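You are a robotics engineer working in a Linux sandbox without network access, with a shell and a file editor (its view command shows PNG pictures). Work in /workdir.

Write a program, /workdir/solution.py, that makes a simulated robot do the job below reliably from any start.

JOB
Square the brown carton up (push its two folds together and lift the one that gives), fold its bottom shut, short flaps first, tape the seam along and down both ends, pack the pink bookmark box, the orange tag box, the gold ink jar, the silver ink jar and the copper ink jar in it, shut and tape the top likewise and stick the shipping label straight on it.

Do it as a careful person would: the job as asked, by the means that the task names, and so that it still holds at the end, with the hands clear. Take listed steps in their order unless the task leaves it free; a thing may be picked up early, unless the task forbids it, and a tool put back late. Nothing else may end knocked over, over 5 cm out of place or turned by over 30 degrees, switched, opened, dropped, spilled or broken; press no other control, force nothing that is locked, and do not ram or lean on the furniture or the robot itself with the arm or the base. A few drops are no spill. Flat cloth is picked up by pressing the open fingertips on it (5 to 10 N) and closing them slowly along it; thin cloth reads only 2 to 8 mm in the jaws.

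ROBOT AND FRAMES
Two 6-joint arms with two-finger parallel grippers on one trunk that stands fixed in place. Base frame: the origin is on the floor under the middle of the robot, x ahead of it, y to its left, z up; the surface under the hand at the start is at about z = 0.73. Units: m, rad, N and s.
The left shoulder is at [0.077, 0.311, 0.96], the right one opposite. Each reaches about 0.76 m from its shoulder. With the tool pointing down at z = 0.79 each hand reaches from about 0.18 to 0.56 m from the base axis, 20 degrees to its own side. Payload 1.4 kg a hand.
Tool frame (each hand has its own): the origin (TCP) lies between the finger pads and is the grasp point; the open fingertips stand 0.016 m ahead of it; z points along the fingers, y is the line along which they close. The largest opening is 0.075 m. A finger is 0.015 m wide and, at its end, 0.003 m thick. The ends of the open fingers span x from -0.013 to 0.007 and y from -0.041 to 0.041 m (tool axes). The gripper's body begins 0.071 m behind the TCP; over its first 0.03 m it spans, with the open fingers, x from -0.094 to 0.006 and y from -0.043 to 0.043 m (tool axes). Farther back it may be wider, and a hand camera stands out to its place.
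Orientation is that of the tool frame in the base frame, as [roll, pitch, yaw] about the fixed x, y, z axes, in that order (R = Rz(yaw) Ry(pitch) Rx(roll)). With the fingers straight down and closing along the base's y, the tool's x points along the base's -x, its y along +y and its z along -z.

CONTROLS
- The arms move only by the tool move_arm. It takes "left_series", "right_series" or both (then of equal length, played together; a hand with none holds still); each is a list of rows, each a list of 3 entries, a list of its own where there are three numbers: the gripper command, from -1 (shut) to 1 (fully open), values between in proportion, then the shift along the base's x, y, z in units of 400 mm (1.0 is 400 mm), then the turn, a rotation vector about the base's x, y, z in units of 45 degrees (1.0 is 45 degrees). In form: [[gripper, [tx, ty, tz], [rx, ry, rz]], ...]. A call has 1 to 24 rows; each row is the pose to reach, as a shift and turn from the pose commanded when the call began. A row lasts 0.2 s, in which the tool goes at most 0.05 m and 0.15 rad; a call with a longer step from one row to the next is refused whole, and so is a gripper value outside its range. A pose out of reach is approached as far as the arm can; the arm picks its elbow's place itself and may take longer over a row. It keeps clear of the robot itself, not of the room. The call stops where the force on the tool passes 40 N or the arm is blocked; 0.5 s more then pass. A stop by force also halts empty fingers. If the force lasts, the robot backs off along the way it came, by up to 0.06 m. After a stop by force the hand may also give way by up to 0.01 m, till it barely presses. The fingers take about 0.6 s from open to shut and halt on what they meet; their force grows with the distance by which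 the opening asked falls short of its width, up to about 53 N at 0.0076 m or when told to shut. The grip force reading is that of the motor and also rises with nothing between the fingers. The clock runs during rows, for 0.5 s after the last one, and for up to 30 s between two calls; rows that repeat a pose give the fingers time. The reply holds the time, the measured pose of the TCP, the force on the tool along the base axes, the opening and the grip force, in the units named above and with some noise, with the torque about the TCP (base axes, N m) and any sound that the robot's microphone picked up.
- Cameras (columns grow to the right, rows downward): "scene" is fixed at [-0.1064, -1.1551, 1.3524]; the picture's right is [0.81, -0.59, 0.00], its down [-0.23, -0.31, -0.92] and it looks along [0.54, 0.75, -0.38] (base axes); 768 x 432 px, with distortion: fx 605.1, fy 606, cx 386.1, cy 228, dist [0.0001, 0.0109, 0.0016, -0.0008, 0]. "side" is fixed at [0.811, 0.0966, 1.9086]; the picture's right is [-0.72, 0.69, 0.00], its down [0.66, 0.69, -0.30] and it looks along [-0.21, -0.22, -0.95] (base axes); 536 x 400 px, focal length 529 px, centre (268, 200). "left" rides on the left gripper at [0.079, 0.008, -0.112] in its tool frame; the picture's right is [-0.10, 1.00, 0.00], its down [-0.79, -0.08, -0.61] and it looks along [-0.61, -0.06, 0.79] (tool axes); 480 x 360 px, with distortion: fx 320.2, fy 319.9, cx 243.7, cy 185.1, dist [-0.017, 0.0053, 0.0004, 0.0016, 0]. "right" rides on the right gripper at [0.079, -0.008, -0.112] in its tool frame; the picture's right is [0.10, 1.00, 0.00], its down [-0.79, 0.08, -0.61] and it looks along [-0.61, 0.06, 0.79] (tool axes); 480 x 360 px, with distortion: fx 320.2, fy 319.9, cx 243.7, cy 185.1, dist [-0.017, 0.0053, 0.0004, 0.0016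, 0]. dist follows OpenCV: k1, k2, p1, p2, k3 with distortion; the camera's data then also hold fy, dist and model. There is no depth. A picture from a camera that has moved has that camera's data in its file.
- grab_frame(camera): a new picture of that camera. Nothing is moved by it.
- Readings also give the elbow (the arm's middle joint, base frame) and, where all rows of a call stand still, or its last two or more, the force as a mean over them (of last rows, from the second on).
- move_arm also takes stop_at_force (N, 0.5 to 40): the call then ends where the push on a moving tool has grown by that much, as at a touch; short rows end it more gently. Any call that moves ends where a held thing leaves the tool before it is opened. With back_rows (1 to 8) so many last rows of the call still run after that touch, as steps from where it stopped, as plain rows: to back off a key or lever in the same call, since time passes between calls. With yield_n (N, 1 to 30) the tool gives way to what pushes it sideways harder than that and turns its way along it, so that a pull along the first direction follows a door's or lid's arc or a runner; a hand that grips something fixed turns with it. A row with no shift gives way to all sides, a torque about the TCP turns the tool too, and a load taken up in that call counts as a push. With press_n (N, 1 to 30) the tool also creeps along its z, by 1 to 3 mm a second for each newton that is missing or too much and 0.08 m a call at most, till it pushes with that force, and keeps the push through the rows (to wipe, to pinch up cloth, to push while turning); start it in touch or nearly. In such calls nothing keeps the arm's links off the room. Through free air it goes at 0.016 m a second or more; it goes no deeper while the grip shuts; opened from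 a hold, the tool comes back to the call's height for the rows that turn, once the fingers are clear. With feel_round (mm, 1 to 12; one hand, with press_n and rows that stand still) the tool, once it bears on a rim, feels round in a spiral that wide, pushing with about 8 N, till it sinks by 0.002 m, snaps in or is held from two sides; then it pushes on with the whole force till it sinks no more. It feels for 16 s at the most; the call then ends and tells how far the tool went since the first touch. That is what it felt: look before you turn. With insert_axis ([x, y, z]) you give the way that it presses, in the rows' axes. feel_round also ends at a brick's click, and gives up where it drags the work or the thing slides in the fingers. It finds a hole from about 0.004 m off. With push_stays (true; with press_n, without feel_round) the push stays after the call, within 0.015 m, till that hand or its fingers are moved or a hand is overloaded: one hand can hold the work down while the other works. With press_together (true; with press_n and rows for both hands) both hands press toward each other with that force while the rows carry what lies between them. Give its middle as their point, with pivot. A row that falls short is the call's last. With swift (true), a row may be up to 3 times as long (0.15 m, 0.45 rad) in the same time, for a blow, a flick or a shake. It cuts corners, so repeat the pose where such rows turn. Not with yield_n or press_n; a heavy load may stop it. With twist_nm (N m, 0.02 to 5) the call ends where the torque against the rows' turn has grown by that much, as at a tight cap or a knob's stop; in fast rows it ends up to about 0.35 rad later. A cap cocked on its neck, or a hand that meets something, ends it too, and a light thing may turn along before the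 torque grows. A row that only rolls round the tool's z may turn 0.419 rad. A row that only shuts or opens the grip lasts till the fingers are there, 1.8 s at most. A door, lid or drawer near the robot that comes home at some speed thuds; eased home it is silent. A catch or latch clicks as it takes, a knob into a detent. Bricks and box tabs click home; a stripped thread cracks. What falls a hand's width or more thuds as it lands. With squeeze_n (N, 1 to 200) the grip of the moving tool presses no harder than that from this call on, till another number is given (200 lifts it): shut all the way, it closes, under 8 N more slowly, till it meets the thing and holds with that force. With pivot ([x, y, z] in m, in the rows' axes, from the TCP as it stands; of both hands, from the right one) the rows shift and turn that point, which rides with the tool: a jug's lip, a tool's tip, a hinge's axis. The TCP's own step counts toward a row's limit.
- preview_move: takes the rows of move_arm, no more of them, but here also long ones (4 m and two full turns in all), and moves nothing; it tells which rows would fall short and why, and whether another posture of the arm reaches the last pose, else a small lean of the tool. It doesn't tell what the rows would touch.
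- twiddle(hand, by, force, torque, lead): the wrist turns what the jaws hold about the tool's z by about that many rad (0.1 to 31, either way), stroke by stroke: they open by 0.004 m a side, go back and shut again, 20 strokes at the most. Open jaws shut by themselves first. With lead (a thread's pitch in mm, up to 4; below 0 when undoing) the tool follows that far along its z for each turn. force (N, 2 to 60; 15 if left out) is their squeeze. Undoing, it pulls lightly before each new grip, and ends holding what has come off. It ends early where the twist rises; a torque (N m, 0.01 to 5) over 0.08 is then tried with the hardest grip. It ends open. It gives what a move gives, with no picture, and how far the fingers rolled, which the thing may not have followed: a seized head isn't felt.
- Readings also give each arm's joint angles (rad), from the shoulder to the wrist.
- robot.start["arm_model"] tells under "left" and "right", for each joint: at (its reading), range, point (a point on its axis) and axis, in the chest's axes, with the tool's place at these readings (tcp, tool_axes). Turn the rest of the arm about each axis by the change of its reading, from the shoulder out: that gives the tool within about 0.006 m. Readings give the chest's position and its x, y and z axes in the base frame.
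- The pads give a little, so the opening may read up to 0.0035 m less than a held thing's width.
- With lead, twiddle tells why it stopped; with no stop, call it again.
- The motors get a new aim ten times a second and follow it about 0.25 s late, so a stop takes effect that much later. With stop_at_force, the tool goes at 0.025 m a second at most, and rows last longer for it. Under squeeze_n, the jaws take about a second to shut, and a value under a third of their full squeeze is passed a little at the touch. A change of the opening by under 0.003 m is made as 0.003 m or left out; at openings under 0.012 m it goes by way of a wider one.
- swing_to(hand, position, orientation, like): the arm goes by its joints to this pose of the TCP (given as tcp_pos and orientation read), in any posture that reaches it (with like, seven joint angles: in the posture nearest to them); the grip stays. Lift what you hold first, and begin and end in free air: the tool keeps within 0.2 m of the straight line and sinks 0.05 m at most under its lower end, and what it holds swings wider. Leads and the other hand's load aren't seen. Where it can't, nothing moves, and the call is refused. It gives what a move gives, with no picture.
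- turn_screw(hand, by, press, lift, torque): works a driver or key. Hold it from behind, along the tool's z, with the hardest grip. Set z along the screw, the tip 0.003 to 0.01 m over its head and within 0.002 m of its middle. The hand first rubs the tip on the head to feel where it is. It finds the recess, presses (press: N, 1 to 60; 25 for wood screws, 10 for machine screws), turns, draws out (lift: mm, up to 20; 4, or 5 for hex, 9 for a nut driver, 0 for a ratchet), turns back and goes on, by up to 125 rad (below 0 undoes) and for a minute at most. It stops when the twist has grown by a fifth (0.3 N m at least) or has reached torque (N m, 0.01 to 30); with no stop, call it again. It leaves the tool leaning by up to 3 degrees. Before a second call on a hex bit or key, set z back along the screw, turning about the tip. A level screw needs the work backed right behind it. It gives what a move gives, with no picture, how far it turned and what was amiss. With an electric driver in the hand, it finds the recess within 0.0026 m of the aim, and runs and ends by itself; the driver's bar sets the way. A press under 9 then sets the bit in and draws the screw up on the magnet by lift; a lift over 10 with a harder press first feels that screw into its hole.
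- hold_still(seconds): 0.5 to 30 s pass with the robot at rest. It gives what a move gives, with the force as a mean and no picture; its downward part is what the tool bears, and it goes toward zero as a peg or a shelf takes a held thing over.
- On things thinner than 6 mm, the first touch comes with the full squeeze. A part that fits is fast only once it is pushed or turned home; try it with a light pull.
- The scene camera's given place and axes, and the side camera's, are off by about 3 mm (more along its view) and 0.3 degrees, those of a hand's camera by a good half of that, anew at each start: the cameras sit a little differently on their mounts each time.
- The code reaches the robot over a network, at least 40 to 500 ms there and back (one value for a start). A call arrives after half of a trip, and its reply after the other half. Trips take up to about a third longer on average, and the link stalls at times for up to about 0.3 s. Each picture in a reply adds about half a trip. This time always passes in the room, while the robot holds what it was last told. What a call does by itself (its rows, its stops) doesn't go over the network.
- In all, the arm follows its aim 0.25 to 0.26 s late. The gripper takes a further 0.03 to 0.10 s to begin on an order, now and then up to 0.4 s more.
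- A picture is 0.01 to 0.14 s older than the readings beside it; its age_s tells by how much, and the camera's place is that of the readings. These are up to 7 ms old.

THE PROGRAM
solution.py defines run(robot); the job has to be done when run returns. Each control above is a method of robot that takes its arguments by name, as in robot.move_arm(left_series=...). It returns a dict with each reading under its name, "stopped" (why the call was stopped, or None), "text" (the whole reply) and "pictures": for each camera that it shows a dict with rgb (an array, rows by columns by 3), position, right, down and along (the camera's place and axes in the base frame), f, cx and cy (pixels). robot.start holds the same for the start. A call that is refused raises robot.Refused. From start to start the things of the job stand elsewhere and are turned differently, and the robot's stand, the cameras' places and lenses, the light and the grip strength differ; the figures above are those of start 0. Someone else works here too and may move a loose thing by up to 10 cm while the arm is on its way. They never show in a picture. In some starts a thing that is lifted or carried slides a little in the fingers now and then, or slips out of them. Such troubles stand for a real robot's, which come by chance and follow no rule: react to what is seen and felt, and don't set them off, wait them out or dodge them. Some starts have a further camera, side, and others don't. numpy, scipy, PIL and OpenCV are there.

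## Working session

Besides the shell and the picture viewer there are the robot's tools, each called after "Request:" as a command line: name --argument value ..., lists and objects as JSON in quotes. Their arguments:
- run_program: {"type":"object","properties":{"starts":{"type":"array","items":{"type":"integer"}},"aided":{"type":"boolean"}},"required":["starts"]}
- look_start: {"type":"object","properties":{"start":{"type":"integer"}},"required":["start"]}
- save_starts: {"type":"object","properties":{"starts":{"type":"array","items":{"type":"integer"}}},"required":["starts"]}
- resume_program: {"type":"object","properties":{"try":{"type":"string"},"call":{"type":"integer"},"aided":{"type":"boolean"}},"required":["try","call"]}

Start 0 reads:
t: 0.0
left_tcp_pos: [0.3335, 0.5114, 0.9484]
left_orientation: [3.128, 0.008, -3.13]
left_wrist_force: [-0.6, 0.1, -0.7]
left_torque: [0.01, -0.02, -0.01]
left_gripper_width: 0.0752
left_finger_force: 0.1
left_joint angles: [-0.585, 0.415, 0.0, 1.447, 1.265, 1.578, -0.572]
left_elbow: [0.1647, 0.37, 1.2021]
right_tcp_pos: [0.3576, -0.1631, 0.9448]
right_orientation: [3.128, -0.004, -3.133]
right_wrist_force: [0.0, -0.1, 0.0]
right_torque: [0.03, -0.02, 0.04]
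right_gripper_width: 0.0752
right_finger_force: 0.0
right_joint angles: [0.375, 0.372, 0.0, 1.522, 1.244, 1.557, 0.367]
right_elbow: [0.168, -0.2572, 1.2059]
chest position: [0.0, 0.0, 0.9601]
chest axes: [[1.0, 0.0, 0.0], [0.0, 1.0, 0.0], [0.0, 0.0, 1.0]]
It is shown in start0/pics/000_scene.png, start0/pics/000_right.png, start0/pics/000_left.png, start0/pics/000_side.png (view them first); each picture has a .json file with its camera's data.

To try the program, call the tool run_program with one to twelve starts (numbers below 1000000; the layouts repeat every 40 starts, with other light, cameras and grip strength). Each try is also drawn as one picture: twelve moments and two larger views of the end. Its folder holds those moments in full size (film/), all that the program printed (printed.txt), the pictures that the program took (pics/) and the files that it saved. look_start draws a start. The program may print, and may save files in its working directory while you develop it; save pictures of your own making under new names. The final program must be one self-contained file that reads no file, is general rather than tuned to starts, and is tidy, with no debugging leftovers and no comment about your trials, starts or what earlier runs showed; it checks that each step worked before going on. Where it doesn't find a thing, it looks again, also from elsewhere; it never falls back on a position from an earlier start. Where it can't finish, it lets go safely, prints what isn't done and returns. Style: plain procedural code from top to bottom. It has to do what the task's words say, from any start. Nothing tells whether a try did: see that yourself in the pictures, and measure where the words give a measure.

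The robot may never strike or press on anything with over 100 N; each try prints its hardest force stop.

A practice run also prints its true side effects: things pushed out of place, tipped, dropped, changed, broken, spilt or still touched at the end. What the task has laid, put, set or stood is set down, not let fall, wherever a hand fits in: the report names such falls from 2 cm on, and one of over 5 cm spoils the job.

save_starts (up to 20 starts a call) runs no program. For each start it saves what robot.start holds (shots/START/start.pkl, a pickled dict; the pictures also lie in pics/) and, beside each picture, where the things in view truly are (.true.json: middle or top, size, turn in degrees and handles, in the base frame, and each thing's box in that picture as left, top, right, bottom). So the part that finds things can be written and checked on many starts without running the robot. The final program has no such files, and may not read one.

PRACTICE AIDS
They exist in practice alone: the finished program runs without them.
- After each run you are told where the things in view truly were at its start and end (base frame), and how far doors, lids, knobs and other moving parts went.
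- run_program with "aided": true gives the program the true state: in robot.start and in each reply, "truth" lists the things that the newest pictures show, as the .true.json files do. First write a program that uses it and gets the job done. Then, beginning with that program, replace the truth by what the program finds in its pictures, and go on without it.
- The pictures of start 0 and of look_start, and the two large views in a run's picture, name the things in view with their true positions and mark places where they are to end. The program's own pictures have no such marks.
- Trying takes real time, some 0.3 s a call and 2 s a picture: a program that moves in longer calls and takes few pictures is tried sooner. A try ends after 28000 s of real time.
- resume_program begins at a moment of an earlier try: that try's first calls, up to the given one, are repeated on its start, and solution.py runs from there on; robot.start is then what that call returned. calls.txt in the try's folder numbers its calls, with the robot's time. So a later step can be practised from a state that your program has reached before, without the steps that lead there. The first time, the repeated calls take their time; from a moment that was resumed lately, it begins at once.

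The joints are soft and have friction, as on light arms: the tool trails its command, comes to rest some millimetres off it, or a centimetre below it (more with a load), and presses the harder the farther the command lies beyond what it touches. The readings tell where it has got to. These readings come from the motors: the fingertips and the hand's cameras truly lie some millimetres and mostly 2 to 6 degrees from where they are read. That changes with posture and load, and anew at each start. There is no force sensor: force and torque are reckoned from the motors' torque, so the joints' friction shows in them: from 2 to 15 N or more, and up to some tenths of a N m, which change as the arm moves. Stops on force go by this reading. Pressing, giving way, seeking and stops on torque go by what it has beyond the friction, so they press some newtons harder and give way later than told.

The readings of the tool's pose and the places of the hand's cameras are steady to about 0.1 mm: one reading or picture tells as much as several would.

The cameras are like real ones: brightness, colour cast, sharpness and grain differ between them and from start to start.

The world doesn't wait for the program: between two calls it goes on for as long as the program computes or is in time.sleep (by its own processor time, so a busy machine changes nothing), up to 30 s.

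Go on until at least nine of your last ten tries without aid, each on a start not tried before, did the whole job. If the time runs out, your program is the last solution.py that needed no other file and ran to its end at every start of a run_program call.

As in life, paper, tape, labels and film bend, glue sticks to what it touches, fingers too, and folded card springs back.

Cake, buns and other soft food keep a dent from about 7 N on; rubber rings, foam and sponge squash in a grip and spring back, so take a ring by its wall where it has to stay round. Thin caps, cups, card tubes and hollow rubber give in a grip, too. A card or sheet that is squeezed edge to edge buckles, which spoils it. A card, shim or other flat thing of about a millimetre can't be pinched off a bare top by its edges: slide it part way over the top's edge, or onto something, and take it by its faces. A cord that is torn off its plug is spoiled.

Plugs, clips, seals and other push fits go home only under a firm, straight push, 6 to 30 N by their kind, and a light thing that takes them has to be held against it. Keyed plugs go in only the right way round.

```bash
cd /workdir; ls -laR . | head -60; nproc; free -g; python3 -c "import numpy, scipy, cv2, PIL; print(numpy.__version__, scipy.__version__, cv2.__version__, PIL.__version__)"; python3 --version
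```

```text
.:
total 16
drwxr-xr-x  4 agent agent 4096 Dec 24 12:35 .
drwxr-xr-x 22 root  root  4096 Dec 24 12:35 ..
drwxr-xr-x  2 agent agent 4096 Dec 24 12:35 pics
drwxr-xr-x  3 agent agent 4096 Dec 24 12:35 start0

./pics:
total 8
drwxr-xr-x 2 agent agent 4096 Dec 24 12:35 .
drwxr-xr-x 4 agent agent 4096 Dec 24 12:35 ..

./start0:
total 12
drwxr-xr-x 3 agent agent 4096 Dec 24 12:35 .
drwxr-xr-x 4 agent agent 4096 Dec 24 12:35 ..
drwxr-xr-x 2 agent agent 4096 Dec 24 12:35 pics

./start0/pics:
total 1284
drwxr-xr-x 2 agent agent   4096 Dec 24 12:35 .
drwxr-xr-x 3 agent agent   4096 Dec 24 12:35 ..
-rw-r--r-- 1 agent agent    273 Jan  1  1970 000_left.json
-rw-r--r-- 1 agent agent 195047 Jan  1  1970 000_left.png
-rw-r--r-- 1 agent agent    274 Jan  1  1970 000_right.json
-rw-r--r-- 1 agent agent 261151 Jan  1  1970 000_right.png
-rw-r--r-- 1 agent agent    276 Jan  1  1970 000_scene.json
-rw-r--r-- 1 agent agent 480068 Jan  1  1970 000_scene.png
-rw-r--r-- 1 agent agent    197 Jan  1  1970 000_side.json
-rw-r--r-- 1 agent agent 346803 Jan  1  1970 000_side.png
2
               total        used        free      shared  buff/cache   available
Mem:               3           0           3           0           0           3
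Swap:              0           0           0
2.3.5 1.16.1 4.12.0 12.3.0
Python 3.13.15
```

View /workdir/start0/pics/000_scene.png

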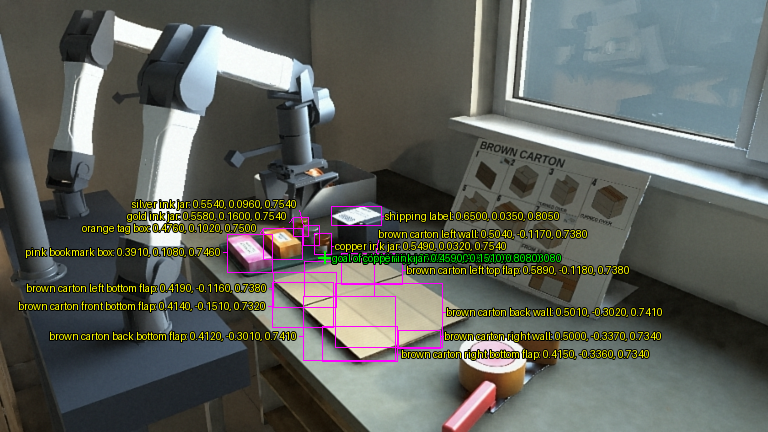

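View /workdir/start0/pics/000_side.png

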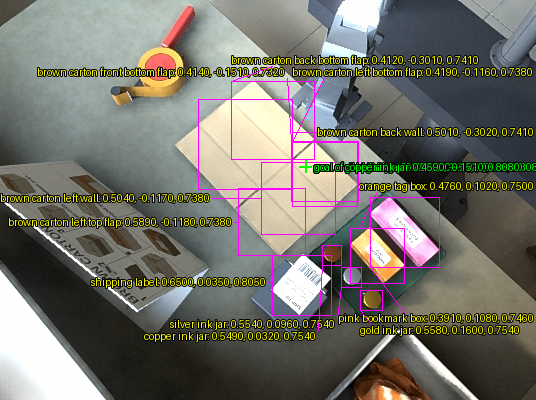

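View /workdir/start0/pics/000_left.png

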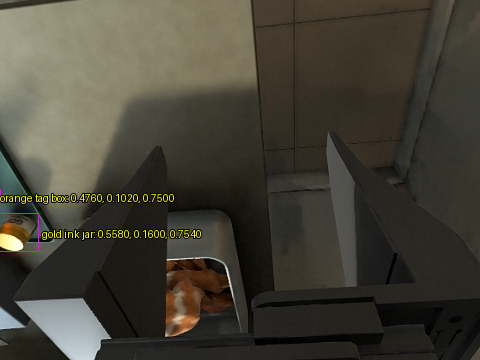

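View /workdir/start0/pics/000_right.png

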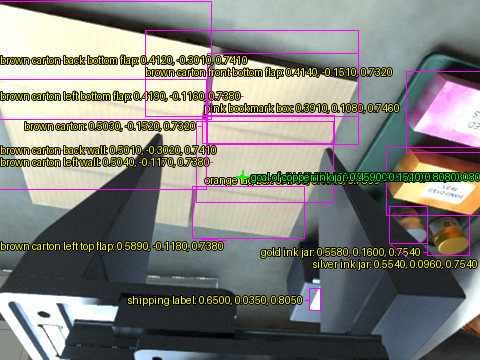

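Request:
save_starts --starts '[0,1,2,3,4,5,6,7,8,9,10,11,12,13,14,15,16,17,18,19]'

```text
shots/0: start.pkl, pics/000_scene.true.json, pics/000_right.true.json, pics/000_left.true.json, pics/000_side.true.json
shots/1: start.pkl, pics/000_scene.true.json, pics/000_right.true.json, pics/000_left.true.json, pics/000_side.true.json
shots/2: start.pkl, pics/000_scene.true.json, pics/000_right.true.json, pics/000_left.true.json, pics/000_side.true.json
shots/3: start.pkl, pics/000_scene.true.json, pics/000_right.true.json, pics/000_left.true.json, pics/000_side.true.json
shots/4: start.pkl, pics/000_scene.true.json, pics/000_right.true.json, pics/000_left.true.json, pics/000_side.true.json
shots/5: start.pkl, pics/000_scene.true.json, pics/000_right.true.json, pics/000_left.true.json, pics/000_side.true.json
shots/6: start.pkl, pics/000_scene.true.json, pics/000_right.true.json, pics/000_left.true.json, pics/000_side.true.json
shots/7: start.pkl, pics/000_scene.true.json, pics/000_right.true.json, pics/000_left.true.json, pics/000_side.true.json
shots/8: start.pkl, pics/000_scene.true.json, pics/000_right.true.json, pics/000_left.true.json, pics/000_side.true.json
shots/9: start.pkl, pics/000_scene.true.json, pics/000_right.true.json, pics/000_left.true.json, pics/000_side.true.json
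shots/10: start.pkl, pics/000_scene.true.json, pics/000_right.true.json, pics/000_left.true.json, pics/000_side.true.json
shots/11: start.pkl, pics/000_scene.true.json, pics/000_right.true.json, pics/000_left.true.json, pics/000_side.true.json
shots/12: start.pkl, pics/000_scene.true.json, pics/000_right.true.json, pics/000_left.true.json, pics/000_side.true.json
shots/13: start.pkl, pics/000_scene.true.json, pics/000_right.true.json, pics/000_left.true.json, pics/000_side.true.json
shots/14: start.pkl, pics/000_scene.true.json, pics/000_right.true.json, pics/000_left.true.json, pics/000_side.true.json
shots/15: start.pkl, pics/000_scene.true.json, pics/000_right.true.json, pics/000_left.true.json, pics/000_side.true.json
shots/16: start.pkl, pics/000_scene.true.json, pics/000_right.true.json, pics/000_left.true.json, pics/000_side.true.json
shots/17: start.pkl, pics/000_scene.true.json, pics/000_right.true.json, pics/000_left.true.json, pics/000_side.true.json
shots/18: start.pkl, pics/000_scene.true.json, pics/000_right.true.json, pics/000_left.true.json, pics/000_side.true.json
shots/19: start.pkl, pics/000_scene.true.json, pics/000_right.true.json, pics/000_left.true.json, pics/000_side.true.json
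```

```bash
cd /workdir; cat start0/pics/*.json; ls -R shots | head -40; ls pics | head
```

```text
{"position": [0.2534, 0.516, 1.0605], "right": [0.0838, 0.9964, 0.0149], "down": [0.782, -0.075, 0.6187], "along": [0.6176, -0.0403, -0.7854], "f": 320.2, "cx": 243.7, "cy": 185.1, "fy": 319.9, "dist": [-0.017, 0.0053, 0.0004, 0.0016, 0], "model": "radial", "age_s": 0.024}{"position": [0.2792, -0.173, 1.0573], "right": [-0.108, 0.9941, 0.0155], "down": [0.7869, 0.0759, 0.6123], "along": [0.6075, 0.0783, -0.7905], "f": 320.2, "cx": 243.7, "cy": 185.1, "fy": 319.9, "dist": [-0.017, 0.0053, 0.0004, 0.0016, 0], "model": "radial", "age_s": 0.024}{"position": [-0.1064, -1.1551, 1.3524], "right": [0.811, -0.5851, 0.0], "down": [-0.225, -0.3119, -0.9231], "along": [0.5401, 0.7486, -0.3846], "f": 605.1, "cx": 386.1, "cy": 228.0, "fy": 606.0, "dist": [0.0001, 0.0109, 0.0016, -0.0008, 0], "model": "radial", "age_s": 0.058}{"position": [0.811, 0.0966, 1.9086], "right": [-0.7237, 0.6902, 0.0], "down": [0.6589, 0.6909, -0.2974], "along": [-0.2052, -0.2152, -0.9548], "f": 528.8, "cx": 268.0, "cy": 200.0, "age_s": 0.077}shots:
0
1
10
11
12
13
14
15
16
17
18
19
2
3
4
5
6
7
8
9

shots/0:
pics
start.pkl

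shots/0/pics:
000_left.json
000_left.png
000_left.true.json
000_right.json
000_right.png
000_right.true.json
000_scene.json
000_scene.png
000_scene.true.json
000_side.json
000_side.png
000_side.true.json
```

```bash
cd /workdir; cat shots/0/pics/000_scene.true.json; echo; cat shots/0/pics/000_side.true.json | head -c 1500; echo; python3 -c "
import pickle
s=pickle.load(open('shots/0/start.pkl','rb'))
for k,v in s.items():
    if k=='pictures':
        for n,p in v.items(): print(n,{a:(b if a!='rgb' else b.shape) for a,b in p.items()})
    else: print(k,':',v)
"
```

```text
{"time_s": 0.0, "things": [{"name": "brown carton", "centre": [0.503, -0.152, 0.732], "size": [0.22, 0.101, 0.004], "yaw": -91.0, "tilt": 0, "foot_top_z": [0.73, 0.733]}, {"name": "pink bookmark box", "centre": [0.391, 0.108, 0.746], "size": [0.16, 0.056, 0.024], "yaw": -94.0, "tilt": 0, "foot_top_z": [0.734, 0.758], "box": [227, 234, 272, 272]}, {"name": "brown carton inside", "top": [0.459, -0.151, 0.808], "size": [0.208, 0.138], "yaw": -91.0}, {"name": "orange tag box", "centre": [0.476, 0.102, 0.75], "size": [0.11, 0.055, 0.032], "yaw": -94.0, "tilt": 0, "foot_top_z": [0.734, 0.766], "box": [263, 228, 302, 259]}, {"name": "gold ink jar", "centre": [0.558, 0.16, 0.754], "size": [0.039, 0.039, 0.04], "yaw": -94.0, "tilt": 0, "foot_top_z": [0.734, 0.774], "box": [293, 217, 308, 236]}, {"name": "silver ink jar", "centre": [0.554, 0.096, 0.754], "size": [0.039, 0.039, 0.04], "yaw": -94.0, "tilt": 0, "foot_top_z": [0.734, 0.774], "box": [303, 225, 319, 245]}, {"name": "copper ink jar", "centre": [0.549, 0.032, 0.754], "size": [0.039, 0.039, 0.04], "yaw": -94.0, "tilt": 0, "foot_top_z": [0.734, 0.774], "box": [314, 233, 331, 254]}, {"name": "shipping label", "centre": [0.65, 0.035, 0.805], "size": [0.076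, 0.1, 0.0], "yaw": -85.0, "tilt": 0, "foot_top_z": [0.804, 0.806], "box": [331, 206, 381, 225]}, {"name": "brown carton left bottom flap", "centre": [0.419, -0.116, 0.738], "handles": [[0.389, -0.139, 0.739]], "moves": "turns", "axis": [-0.02, -1.0, 0.03], "pivot": [0.457, -0.116, 0.738], "now": 0.0, "shut_open": [90.0, 0.0], "box": [273, 272, 336, 307]}, {"name": "brown carton front bottom flap", "centre": [0.414, -0.151, 0.732], "handles": [[0.385, -0.115, 0.732]], "moves": "turns", "axis": [0.02, 1.0, 0.0], "pivot": [0.453, -0.151, 0.732], "now": 0.0, "shut_open": [90.0, 0.0], "box": [272, 282, 333, 327]}, {"name": "brown carton back bottom flap", "centre": [0.412, -0.301, 0.741], "handles": [[0.382, -0.336, 0.741]], "moves": "turns", "axis": [-0.02, -1.0, 0.0], "pivot": [0.45, -0.301, 0.741], "now": 0.0, "shut_open": [90.0, 0.0], "box": [303, 296, 395, 360]}, {"name": "brown carton left wall", "centre": [0.504, -0.117, 0.738], "moves": "turns", "axis": [-1.0, 0.02, 0.0], "pivot": [0.503, -0.192, 0.739], "now": 2.0, "shut_open": [90.0, 0.0], "box": [304, 261, 374, 296]}, {"name": "brown carton right bottom flap", "centre": [0.415, -0.336, 0.734], "handles": [[0.386, -0.311, 0.734]], "moves": "turns", "axis": [0.02, 1.0, -0.03], "pivot": [0.454, -0.336, 0.734], "now": -0.0, "shut_open": [90.0, 0.0], "box": [322, 326, 397, 361]}, {"name": "brown carton back wall", "centre": [0.501, -0.302, 0.741], "moves": "turns", "axis": [-1.0, 0.02, 0.0], "pivot": [0.499, -0.412, 0.739], "now": 178.0, "shut_open": [90.0, 0.0], "box": [335, 283, 442, 347]}, {"name": "brown carton right wall", "centre": [0.5, -0.337, 0.734], "moves": "turns", "axis": [-1.0, 0.02, 0.0], "pivot": [0.502, -0.262, 0.733], "now": 2.0, "shut_open": [90.0, 0.0], "box": [398, 330, 440, 348]}, {"name": "brown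 carton left top flap", "centre": [0.589, -0.118, 0.738], "handles": [[0.618, -0.119, 0.738]], "moves": "turns", "axis": [0.02, 1.0, -0.03], "pivot": [0.551, -0.118, 0.738], "now": 0.0, "shut_open": [90.0, 0.0], "box": [341, 253, 402, 284]}]}
{"time_s": 0.0, "things": [{"name": "brown carton", "centre": [0.503, -0.152, 0.732], "size": [0.22, 0.101, 0.004], "yaw": -91.0, "tilt": 0, "foot_top_z": [0.73, 0.733]}, {"name": "pink bookmark box", "centre": [0.391, 0.108, 0.746], "size": [0.16, 0.056, 0.024], "yaw": -94.0, "tilt": 0, "foot_top_z": [0.734, 0.758], "box": [370, 197, 439, 267]}, {"name": "brown carton inside", "top": [0.459, -0.151, 0.808], "size": [0.208, 0.138], "yaw": -91.0}, {"name": "orange tag box", "centre": [0.476, 0.102, 0.75], "size": [0.11, 0.055, 0.032], "yaw": -94.0, "tilt": 0, "foot_top_z": [0.734, 0.766], "box": [350, 228, 404, 283]}, {"name": "gold ink jar", "centre": [0.558, 0.16, 0.754], "size": [0.039, 0.039, 0.04], "yaw": -94.0, "tilt": 0, "foot_top_z": [0.734, 0.774], "box": [360, 290, 382, 310]}, {"name": "silver ink jar", "centre": [0.554, 0.096, 0.754], "size": [0.039, 0.039, 0.04], "yaw": -94.0, "tilt": 0, "foot_top_z": [0.734, 0.774], "box": [341, 267, 361, 287]}, {"name": "copper ink jar", "centre": [0.549, 0.032, 0.754], "size": [0.039, 0.039, 0.04], "yaw": -94.0, "tilt": 0, "foot_top_z": [0.734, 0.774], "box": [322, 245, 341, 265]}, {"name": "shipping label", "centre": [0.65, 0.035, 0.805], "size": [0.076, 0.1, 0.0], "yaw": -85.0, "tilt": 0, "foot_top_z": [0.804, 0.806], "box": [272, 255, 331, 315]}, {"name": "brown carton left bottom flap", "centre": [0.419, -0.116, 0.738], "handles": [[0.389, -0.139, 0.739]], "moves": "turns", "axis": [-0.02, -1.0, 0.03], "pivot": [0.457, -0.11
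stopped : None
text : t: 0.0
left_tcp_pos: [0.3335, 0.5114, 0.9484]
left_orientation: [3.128, 0.008, -3.13]
left_wrist_force: [-0.6, 0.1, -0.7]
left_torque: [0.01, -0.02, -0.01]
left_gripper_width: 0.0752
left_finger_force: 0.1
left_joint angles: [-0.585, 0.415, 0.0, 1.447, 1.265, 1.578, -0.572]
left_elbow: [0.1647, 0.37, 1.2021]
right_tcp_pos: [0.3576, -0.1631, 0.9448]
right_orientation: [3.128, -0.004, -3.133]
right_wrist_force: [0.0, -0.1, 0.0]
right_torque: [0.03, -0.02, 0.04]
right_gripper_width: 0.0752
right_finger_force: 0.0
right_joint angles: [0.375, 0.372, 0.0, 1.522, 1.244, 1.557, 0.367]
right_elbow: [0.168, -0.2572, 1.2059]
chest position: [0.0, 0.0, 0.9601]
chest axes: [[1.0, 0.0, 0.0], [0.0, 1.0, 0.0], [0.0, 0.0, 1.0]]
t : 0.0
left_tcp_pos : [0.3335, 0.5114, 0.9484]
left_orientation : [3.128, 0.008, -3.13]
left_wrist_force : [-0.6, 0.1, -0.7]
left_torque : [0.01, -0.02, -0.01]
left_gripper_width : 0.0752
left_finger_force : 0.1
left_joint angles : [-0.585, 0.415, 0.0, 1.447, 1.265, 1.578, -0.572]
left_elbow : [0.1647, 0.37, 1.2021]
right_tcp_pos : [0.3576, -0.1631, 0.9448]
right_orientation : [3.128, -0.004, -3.133]
right_wrist_force : [0.0, -0.1, 0.0]
right_torque : [0.03, -0.02, 0.04]
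right_gripper_width : 0.0752
right_finger_force : 0.0
right_joint angles : [0.375, 0.372, 0.0, 1.522, 1.244, 1.557, 0.367]
right_elbow : [0.168, -0.2572, 1.2059]
chest position : [0.0, 0.0, 0.9601]
chest axes : [[1.0, 0.0, 0.0], [0.0, 1.0, 0.0], [0.0, 0.0, 1.0]]
scene {'position': array([-0.1064, -1.1551,  1.3524]), 'right': array([ 0.811 , -0.5851,  0.    ]), 'down': array([-0.225 , -0.3119, -0.9231]), 'along': array([ 0.5401,  0.7486, -0.3846]), 'f': 605.1, 'cx': 386.1, 'cy': 228.0, 'fy': 606.0, 'dist': array([ 0.0001,  0.0109,  0.0016, -0.0008,  0.    ]), 'model': 'radial', 'age_s': 0.058, 'rgb': (432, 768, 3)}
right {'position': array([ 0.2792, -0.173 ,  1.0573]), 'right': array([-0.108 ,  0.9941,  0.0155]), 'down': array([0.7869, 0.0759, 0.6123]), 'along': array([ 0.6075,  0.0783, -0.7905]), 'f': 320.2, 'cx': 243.7, 'cy': 185.1, 'fy': 319.9, 'dist': array([-0.017 ,  0.0053,  0.0004,  0.0016,  0.    ]), 'model': 'radial', 'age_s': 0.024, 'rgb': (360, 480, 3)}
left {'position': array([0.2534, 0.516 , 1.0605]), 'right': array([0.0838, 0.9964, 0.0149]), 'down': array([ 0.782 , -0.075 ,  0.6187]), 'along': array([ 0.6176, -0.0403, -0.7854]), 'f': 320.2, 'cx': 243.7, 'cy': 185.1, 'fy': 319.9, 'dist': array([-0.017 ,  0.0053,  0.0004,  0.0016,  0.    ]), 'model': 'radial', 'age_s': 0.024, 'rgb': (360, 480, 3)}
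side {'position': array([0.811 , 0.0966, 1.9086]), 'right': array([-0.7237,  0.6902,  0.    ]), 'down': array([ 0.6589,  0.6909, -0.2974]), 'along': array([-0.2052, -0.2152, -0.9548]), 'f': 528.8, 'cx': 268.0, 'cy': 200.0, 'age_s': 0.077, 'rgb': (400, 536, 3)}
arm_model : {'left': {'at': [-0.58556, 0.41469, 0.0, 1.44618, 1.26624, 1.57743, -0.57299], 'range': [[-2.58309, 3.01942], [-1.53589, 2.05949], [0.0, 0.0], [0.03491, 3.05433], [-1.53589, 1.53589], [0.03491, 3.10669], [-2.05949, 2.05949]], 'point': [[0.06, 0.3, -0.0409], [0.0767, 0.311, 0.0], [0.0767, 0.311, 0.0], [0.1653, 0.3698, 0.2416], [0.3753, 0.509, 0.229], [0.4091, 0.5315, 0.1556], [0.3765, 0.5101, 0.1197]], 'axis': [[0.0, 0.0, -1.0], [-0.5526, 0.8334, 0.0], [0.0, 0.0, 0.0], [-0.5526, 0.8334, 0.0], [-0.5526, 0.8334, 0.0], [0.8334, 0.5526, 0.0144], [-0.0083, -0.0135, 0.9999]], 'slides': [False, False, False, False, False, False, False], 'tcp': [0.3336, 0.5113, -0.0116], 'tool_axes': [[-0.9999, -0.0125, -0.0084], [-0.0126, 0.9998, 0.0134], [0.0083, 0.0135, -0.9999]]}, 'right': {'at': [0.37559, 0.3721, 0.0, 1.52228, 1.24442, 1.55614, 0.36617], 'range': [[-2.58309, 3.01942], [-1.53589, 2.05949], [0.0, 0.0], [0.03491, 3.05433], [-1.53589, 1.53589], [0.03491, 3.10669], [-2.05949, 2.05949]], 'point': [[0.06, -0.3, -0.0409], [0.0786, -0.2926, 0.0], [0.0786, -0.2926, 0.0], [0.1679, -0.2574, 0.2459], [0.4017, -0.1652, 0.2249], [0.4387, -0.1506, 0.151], [0.4018, -0.1646, 0.1156]], 'axis': [[0.0, 0.0, 1.0], [-0.3669, 0.9303, 0.0], [0.0, 0.0, 0.0], [-0.3669, 0.9303, 0.0], [-0.3669, 0.9303, 0.0], [-0.9303, -0.3669, -0.0028], [-0.0028, 0.0147, -0.9999]], 'slides': [False, False, False, False, False, False, False], 'tcp': [0.3575, -0.1631, -0.0152], 'tool_axes': [[-1.0, -0.0096, 0.0026], [-0.0095, 0.9998, 0.0147], [-0.0028, 0.0147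, -0.9999]]}}
```

Request:
save_starts --starts '[20,21,22,23,24,25,26,27,28,29,30,31,32,33,34,35,36,37,38,39]'

```text
shots/20: start.pkl, pics/000_scene.true.json, pics/000_right.true.json, pics/000_left.true.json, pics/000_side.true.json
shots/21: start.pkl, pics/000_scene.true.json, pics/000_right.true.json, pics/000_left.true.json, pics/000_side.true.json
shots/22: start.pkl, pics/000_scene.true.json, pics/000_right.true.json, pics/000_left.true.json, pics/000_side.true.json
shots/23: start.pkl, pics/000_scene.true.json, pics/000_right.true.json, pics/000_left.true.json, pics/000_side.true.json
shots/24: start.pkl, pics/000_scene.true.json, pics/000_right.true.json, pics/000_left.true.json, pics/000_side.true.json
shots/25: start.pkl, pics/000_scene.true.json, pics/000_right.true.json, pics/000_left.true.json, pics/000_side.true.json
shots/26: start.pkl, pics/000_scene.true.json, pics/000_right.true.json, pics/000_left.true.json, pics/000_side.true.json
shots/27: start.pkl, pics/000_scene.true.json, pics/000_right.true.json, pics/000_left.true.json, pics/000_side.true.json
shots/28: start.pkl, pics/000_scene.true.json, pics/000_right.true.json, pics/000_left.true.json, pics/000_side.true.json
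shots/29: start.pkl, pics/000_scene.true.json, pics/000_right.true.json, pics/000_left.true.json, pics/000_side.true.json
shots/30: start.pkl, pics/000_scene.true.json, pics/000_right.true.json, pics/000_left.true.json, pics/000_side.true.json
shots/31: start.pkl, pics/000_scene.true.json, pics/000_right.true.json, pics/000_left.true.json, pics/000_side.true.json
shots/32: start.pkl, pics/000_scene.true.json, pics/000_right.true.json, pics/000_left.true.json, pics/000_side.true.json
shots/33: start.pkl, pics/000_scene.true.json, pics/000_right.true.json, pics/000_left.true.json, pics/000_side.true.json
shots/34: start.pkl, pics/000_scene.true.json, pics/000_right.true.json, pics/000_left.true.json, pics/000_side.true.json
shots/35: start.pkl, pics/000_scene.true.json, pics/000_right.true.json, pics/000_left.true.json, pics/000_side.true.json
shots/36: start.pkl, pics/000_scene.true.json, pics/000_right.true.json, pics/000_left.true.json, pics/000_side.true.json
shots/37: start.pkl, pics/000_scene.true.json, pics/000_right.true.json, pics/000_left.true.json, pics/000_side.true.json
shots/38: start.pkl, pics/000_scene.true.json, pics/000_right.true.json, pics/000_left.true.json, pics/000_side.true.json
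shots/39: start.pkl, pics/000_scene.true.json, pics/000_right.true.json, pics/000_left.true.json, pics/000_side.true.json
```

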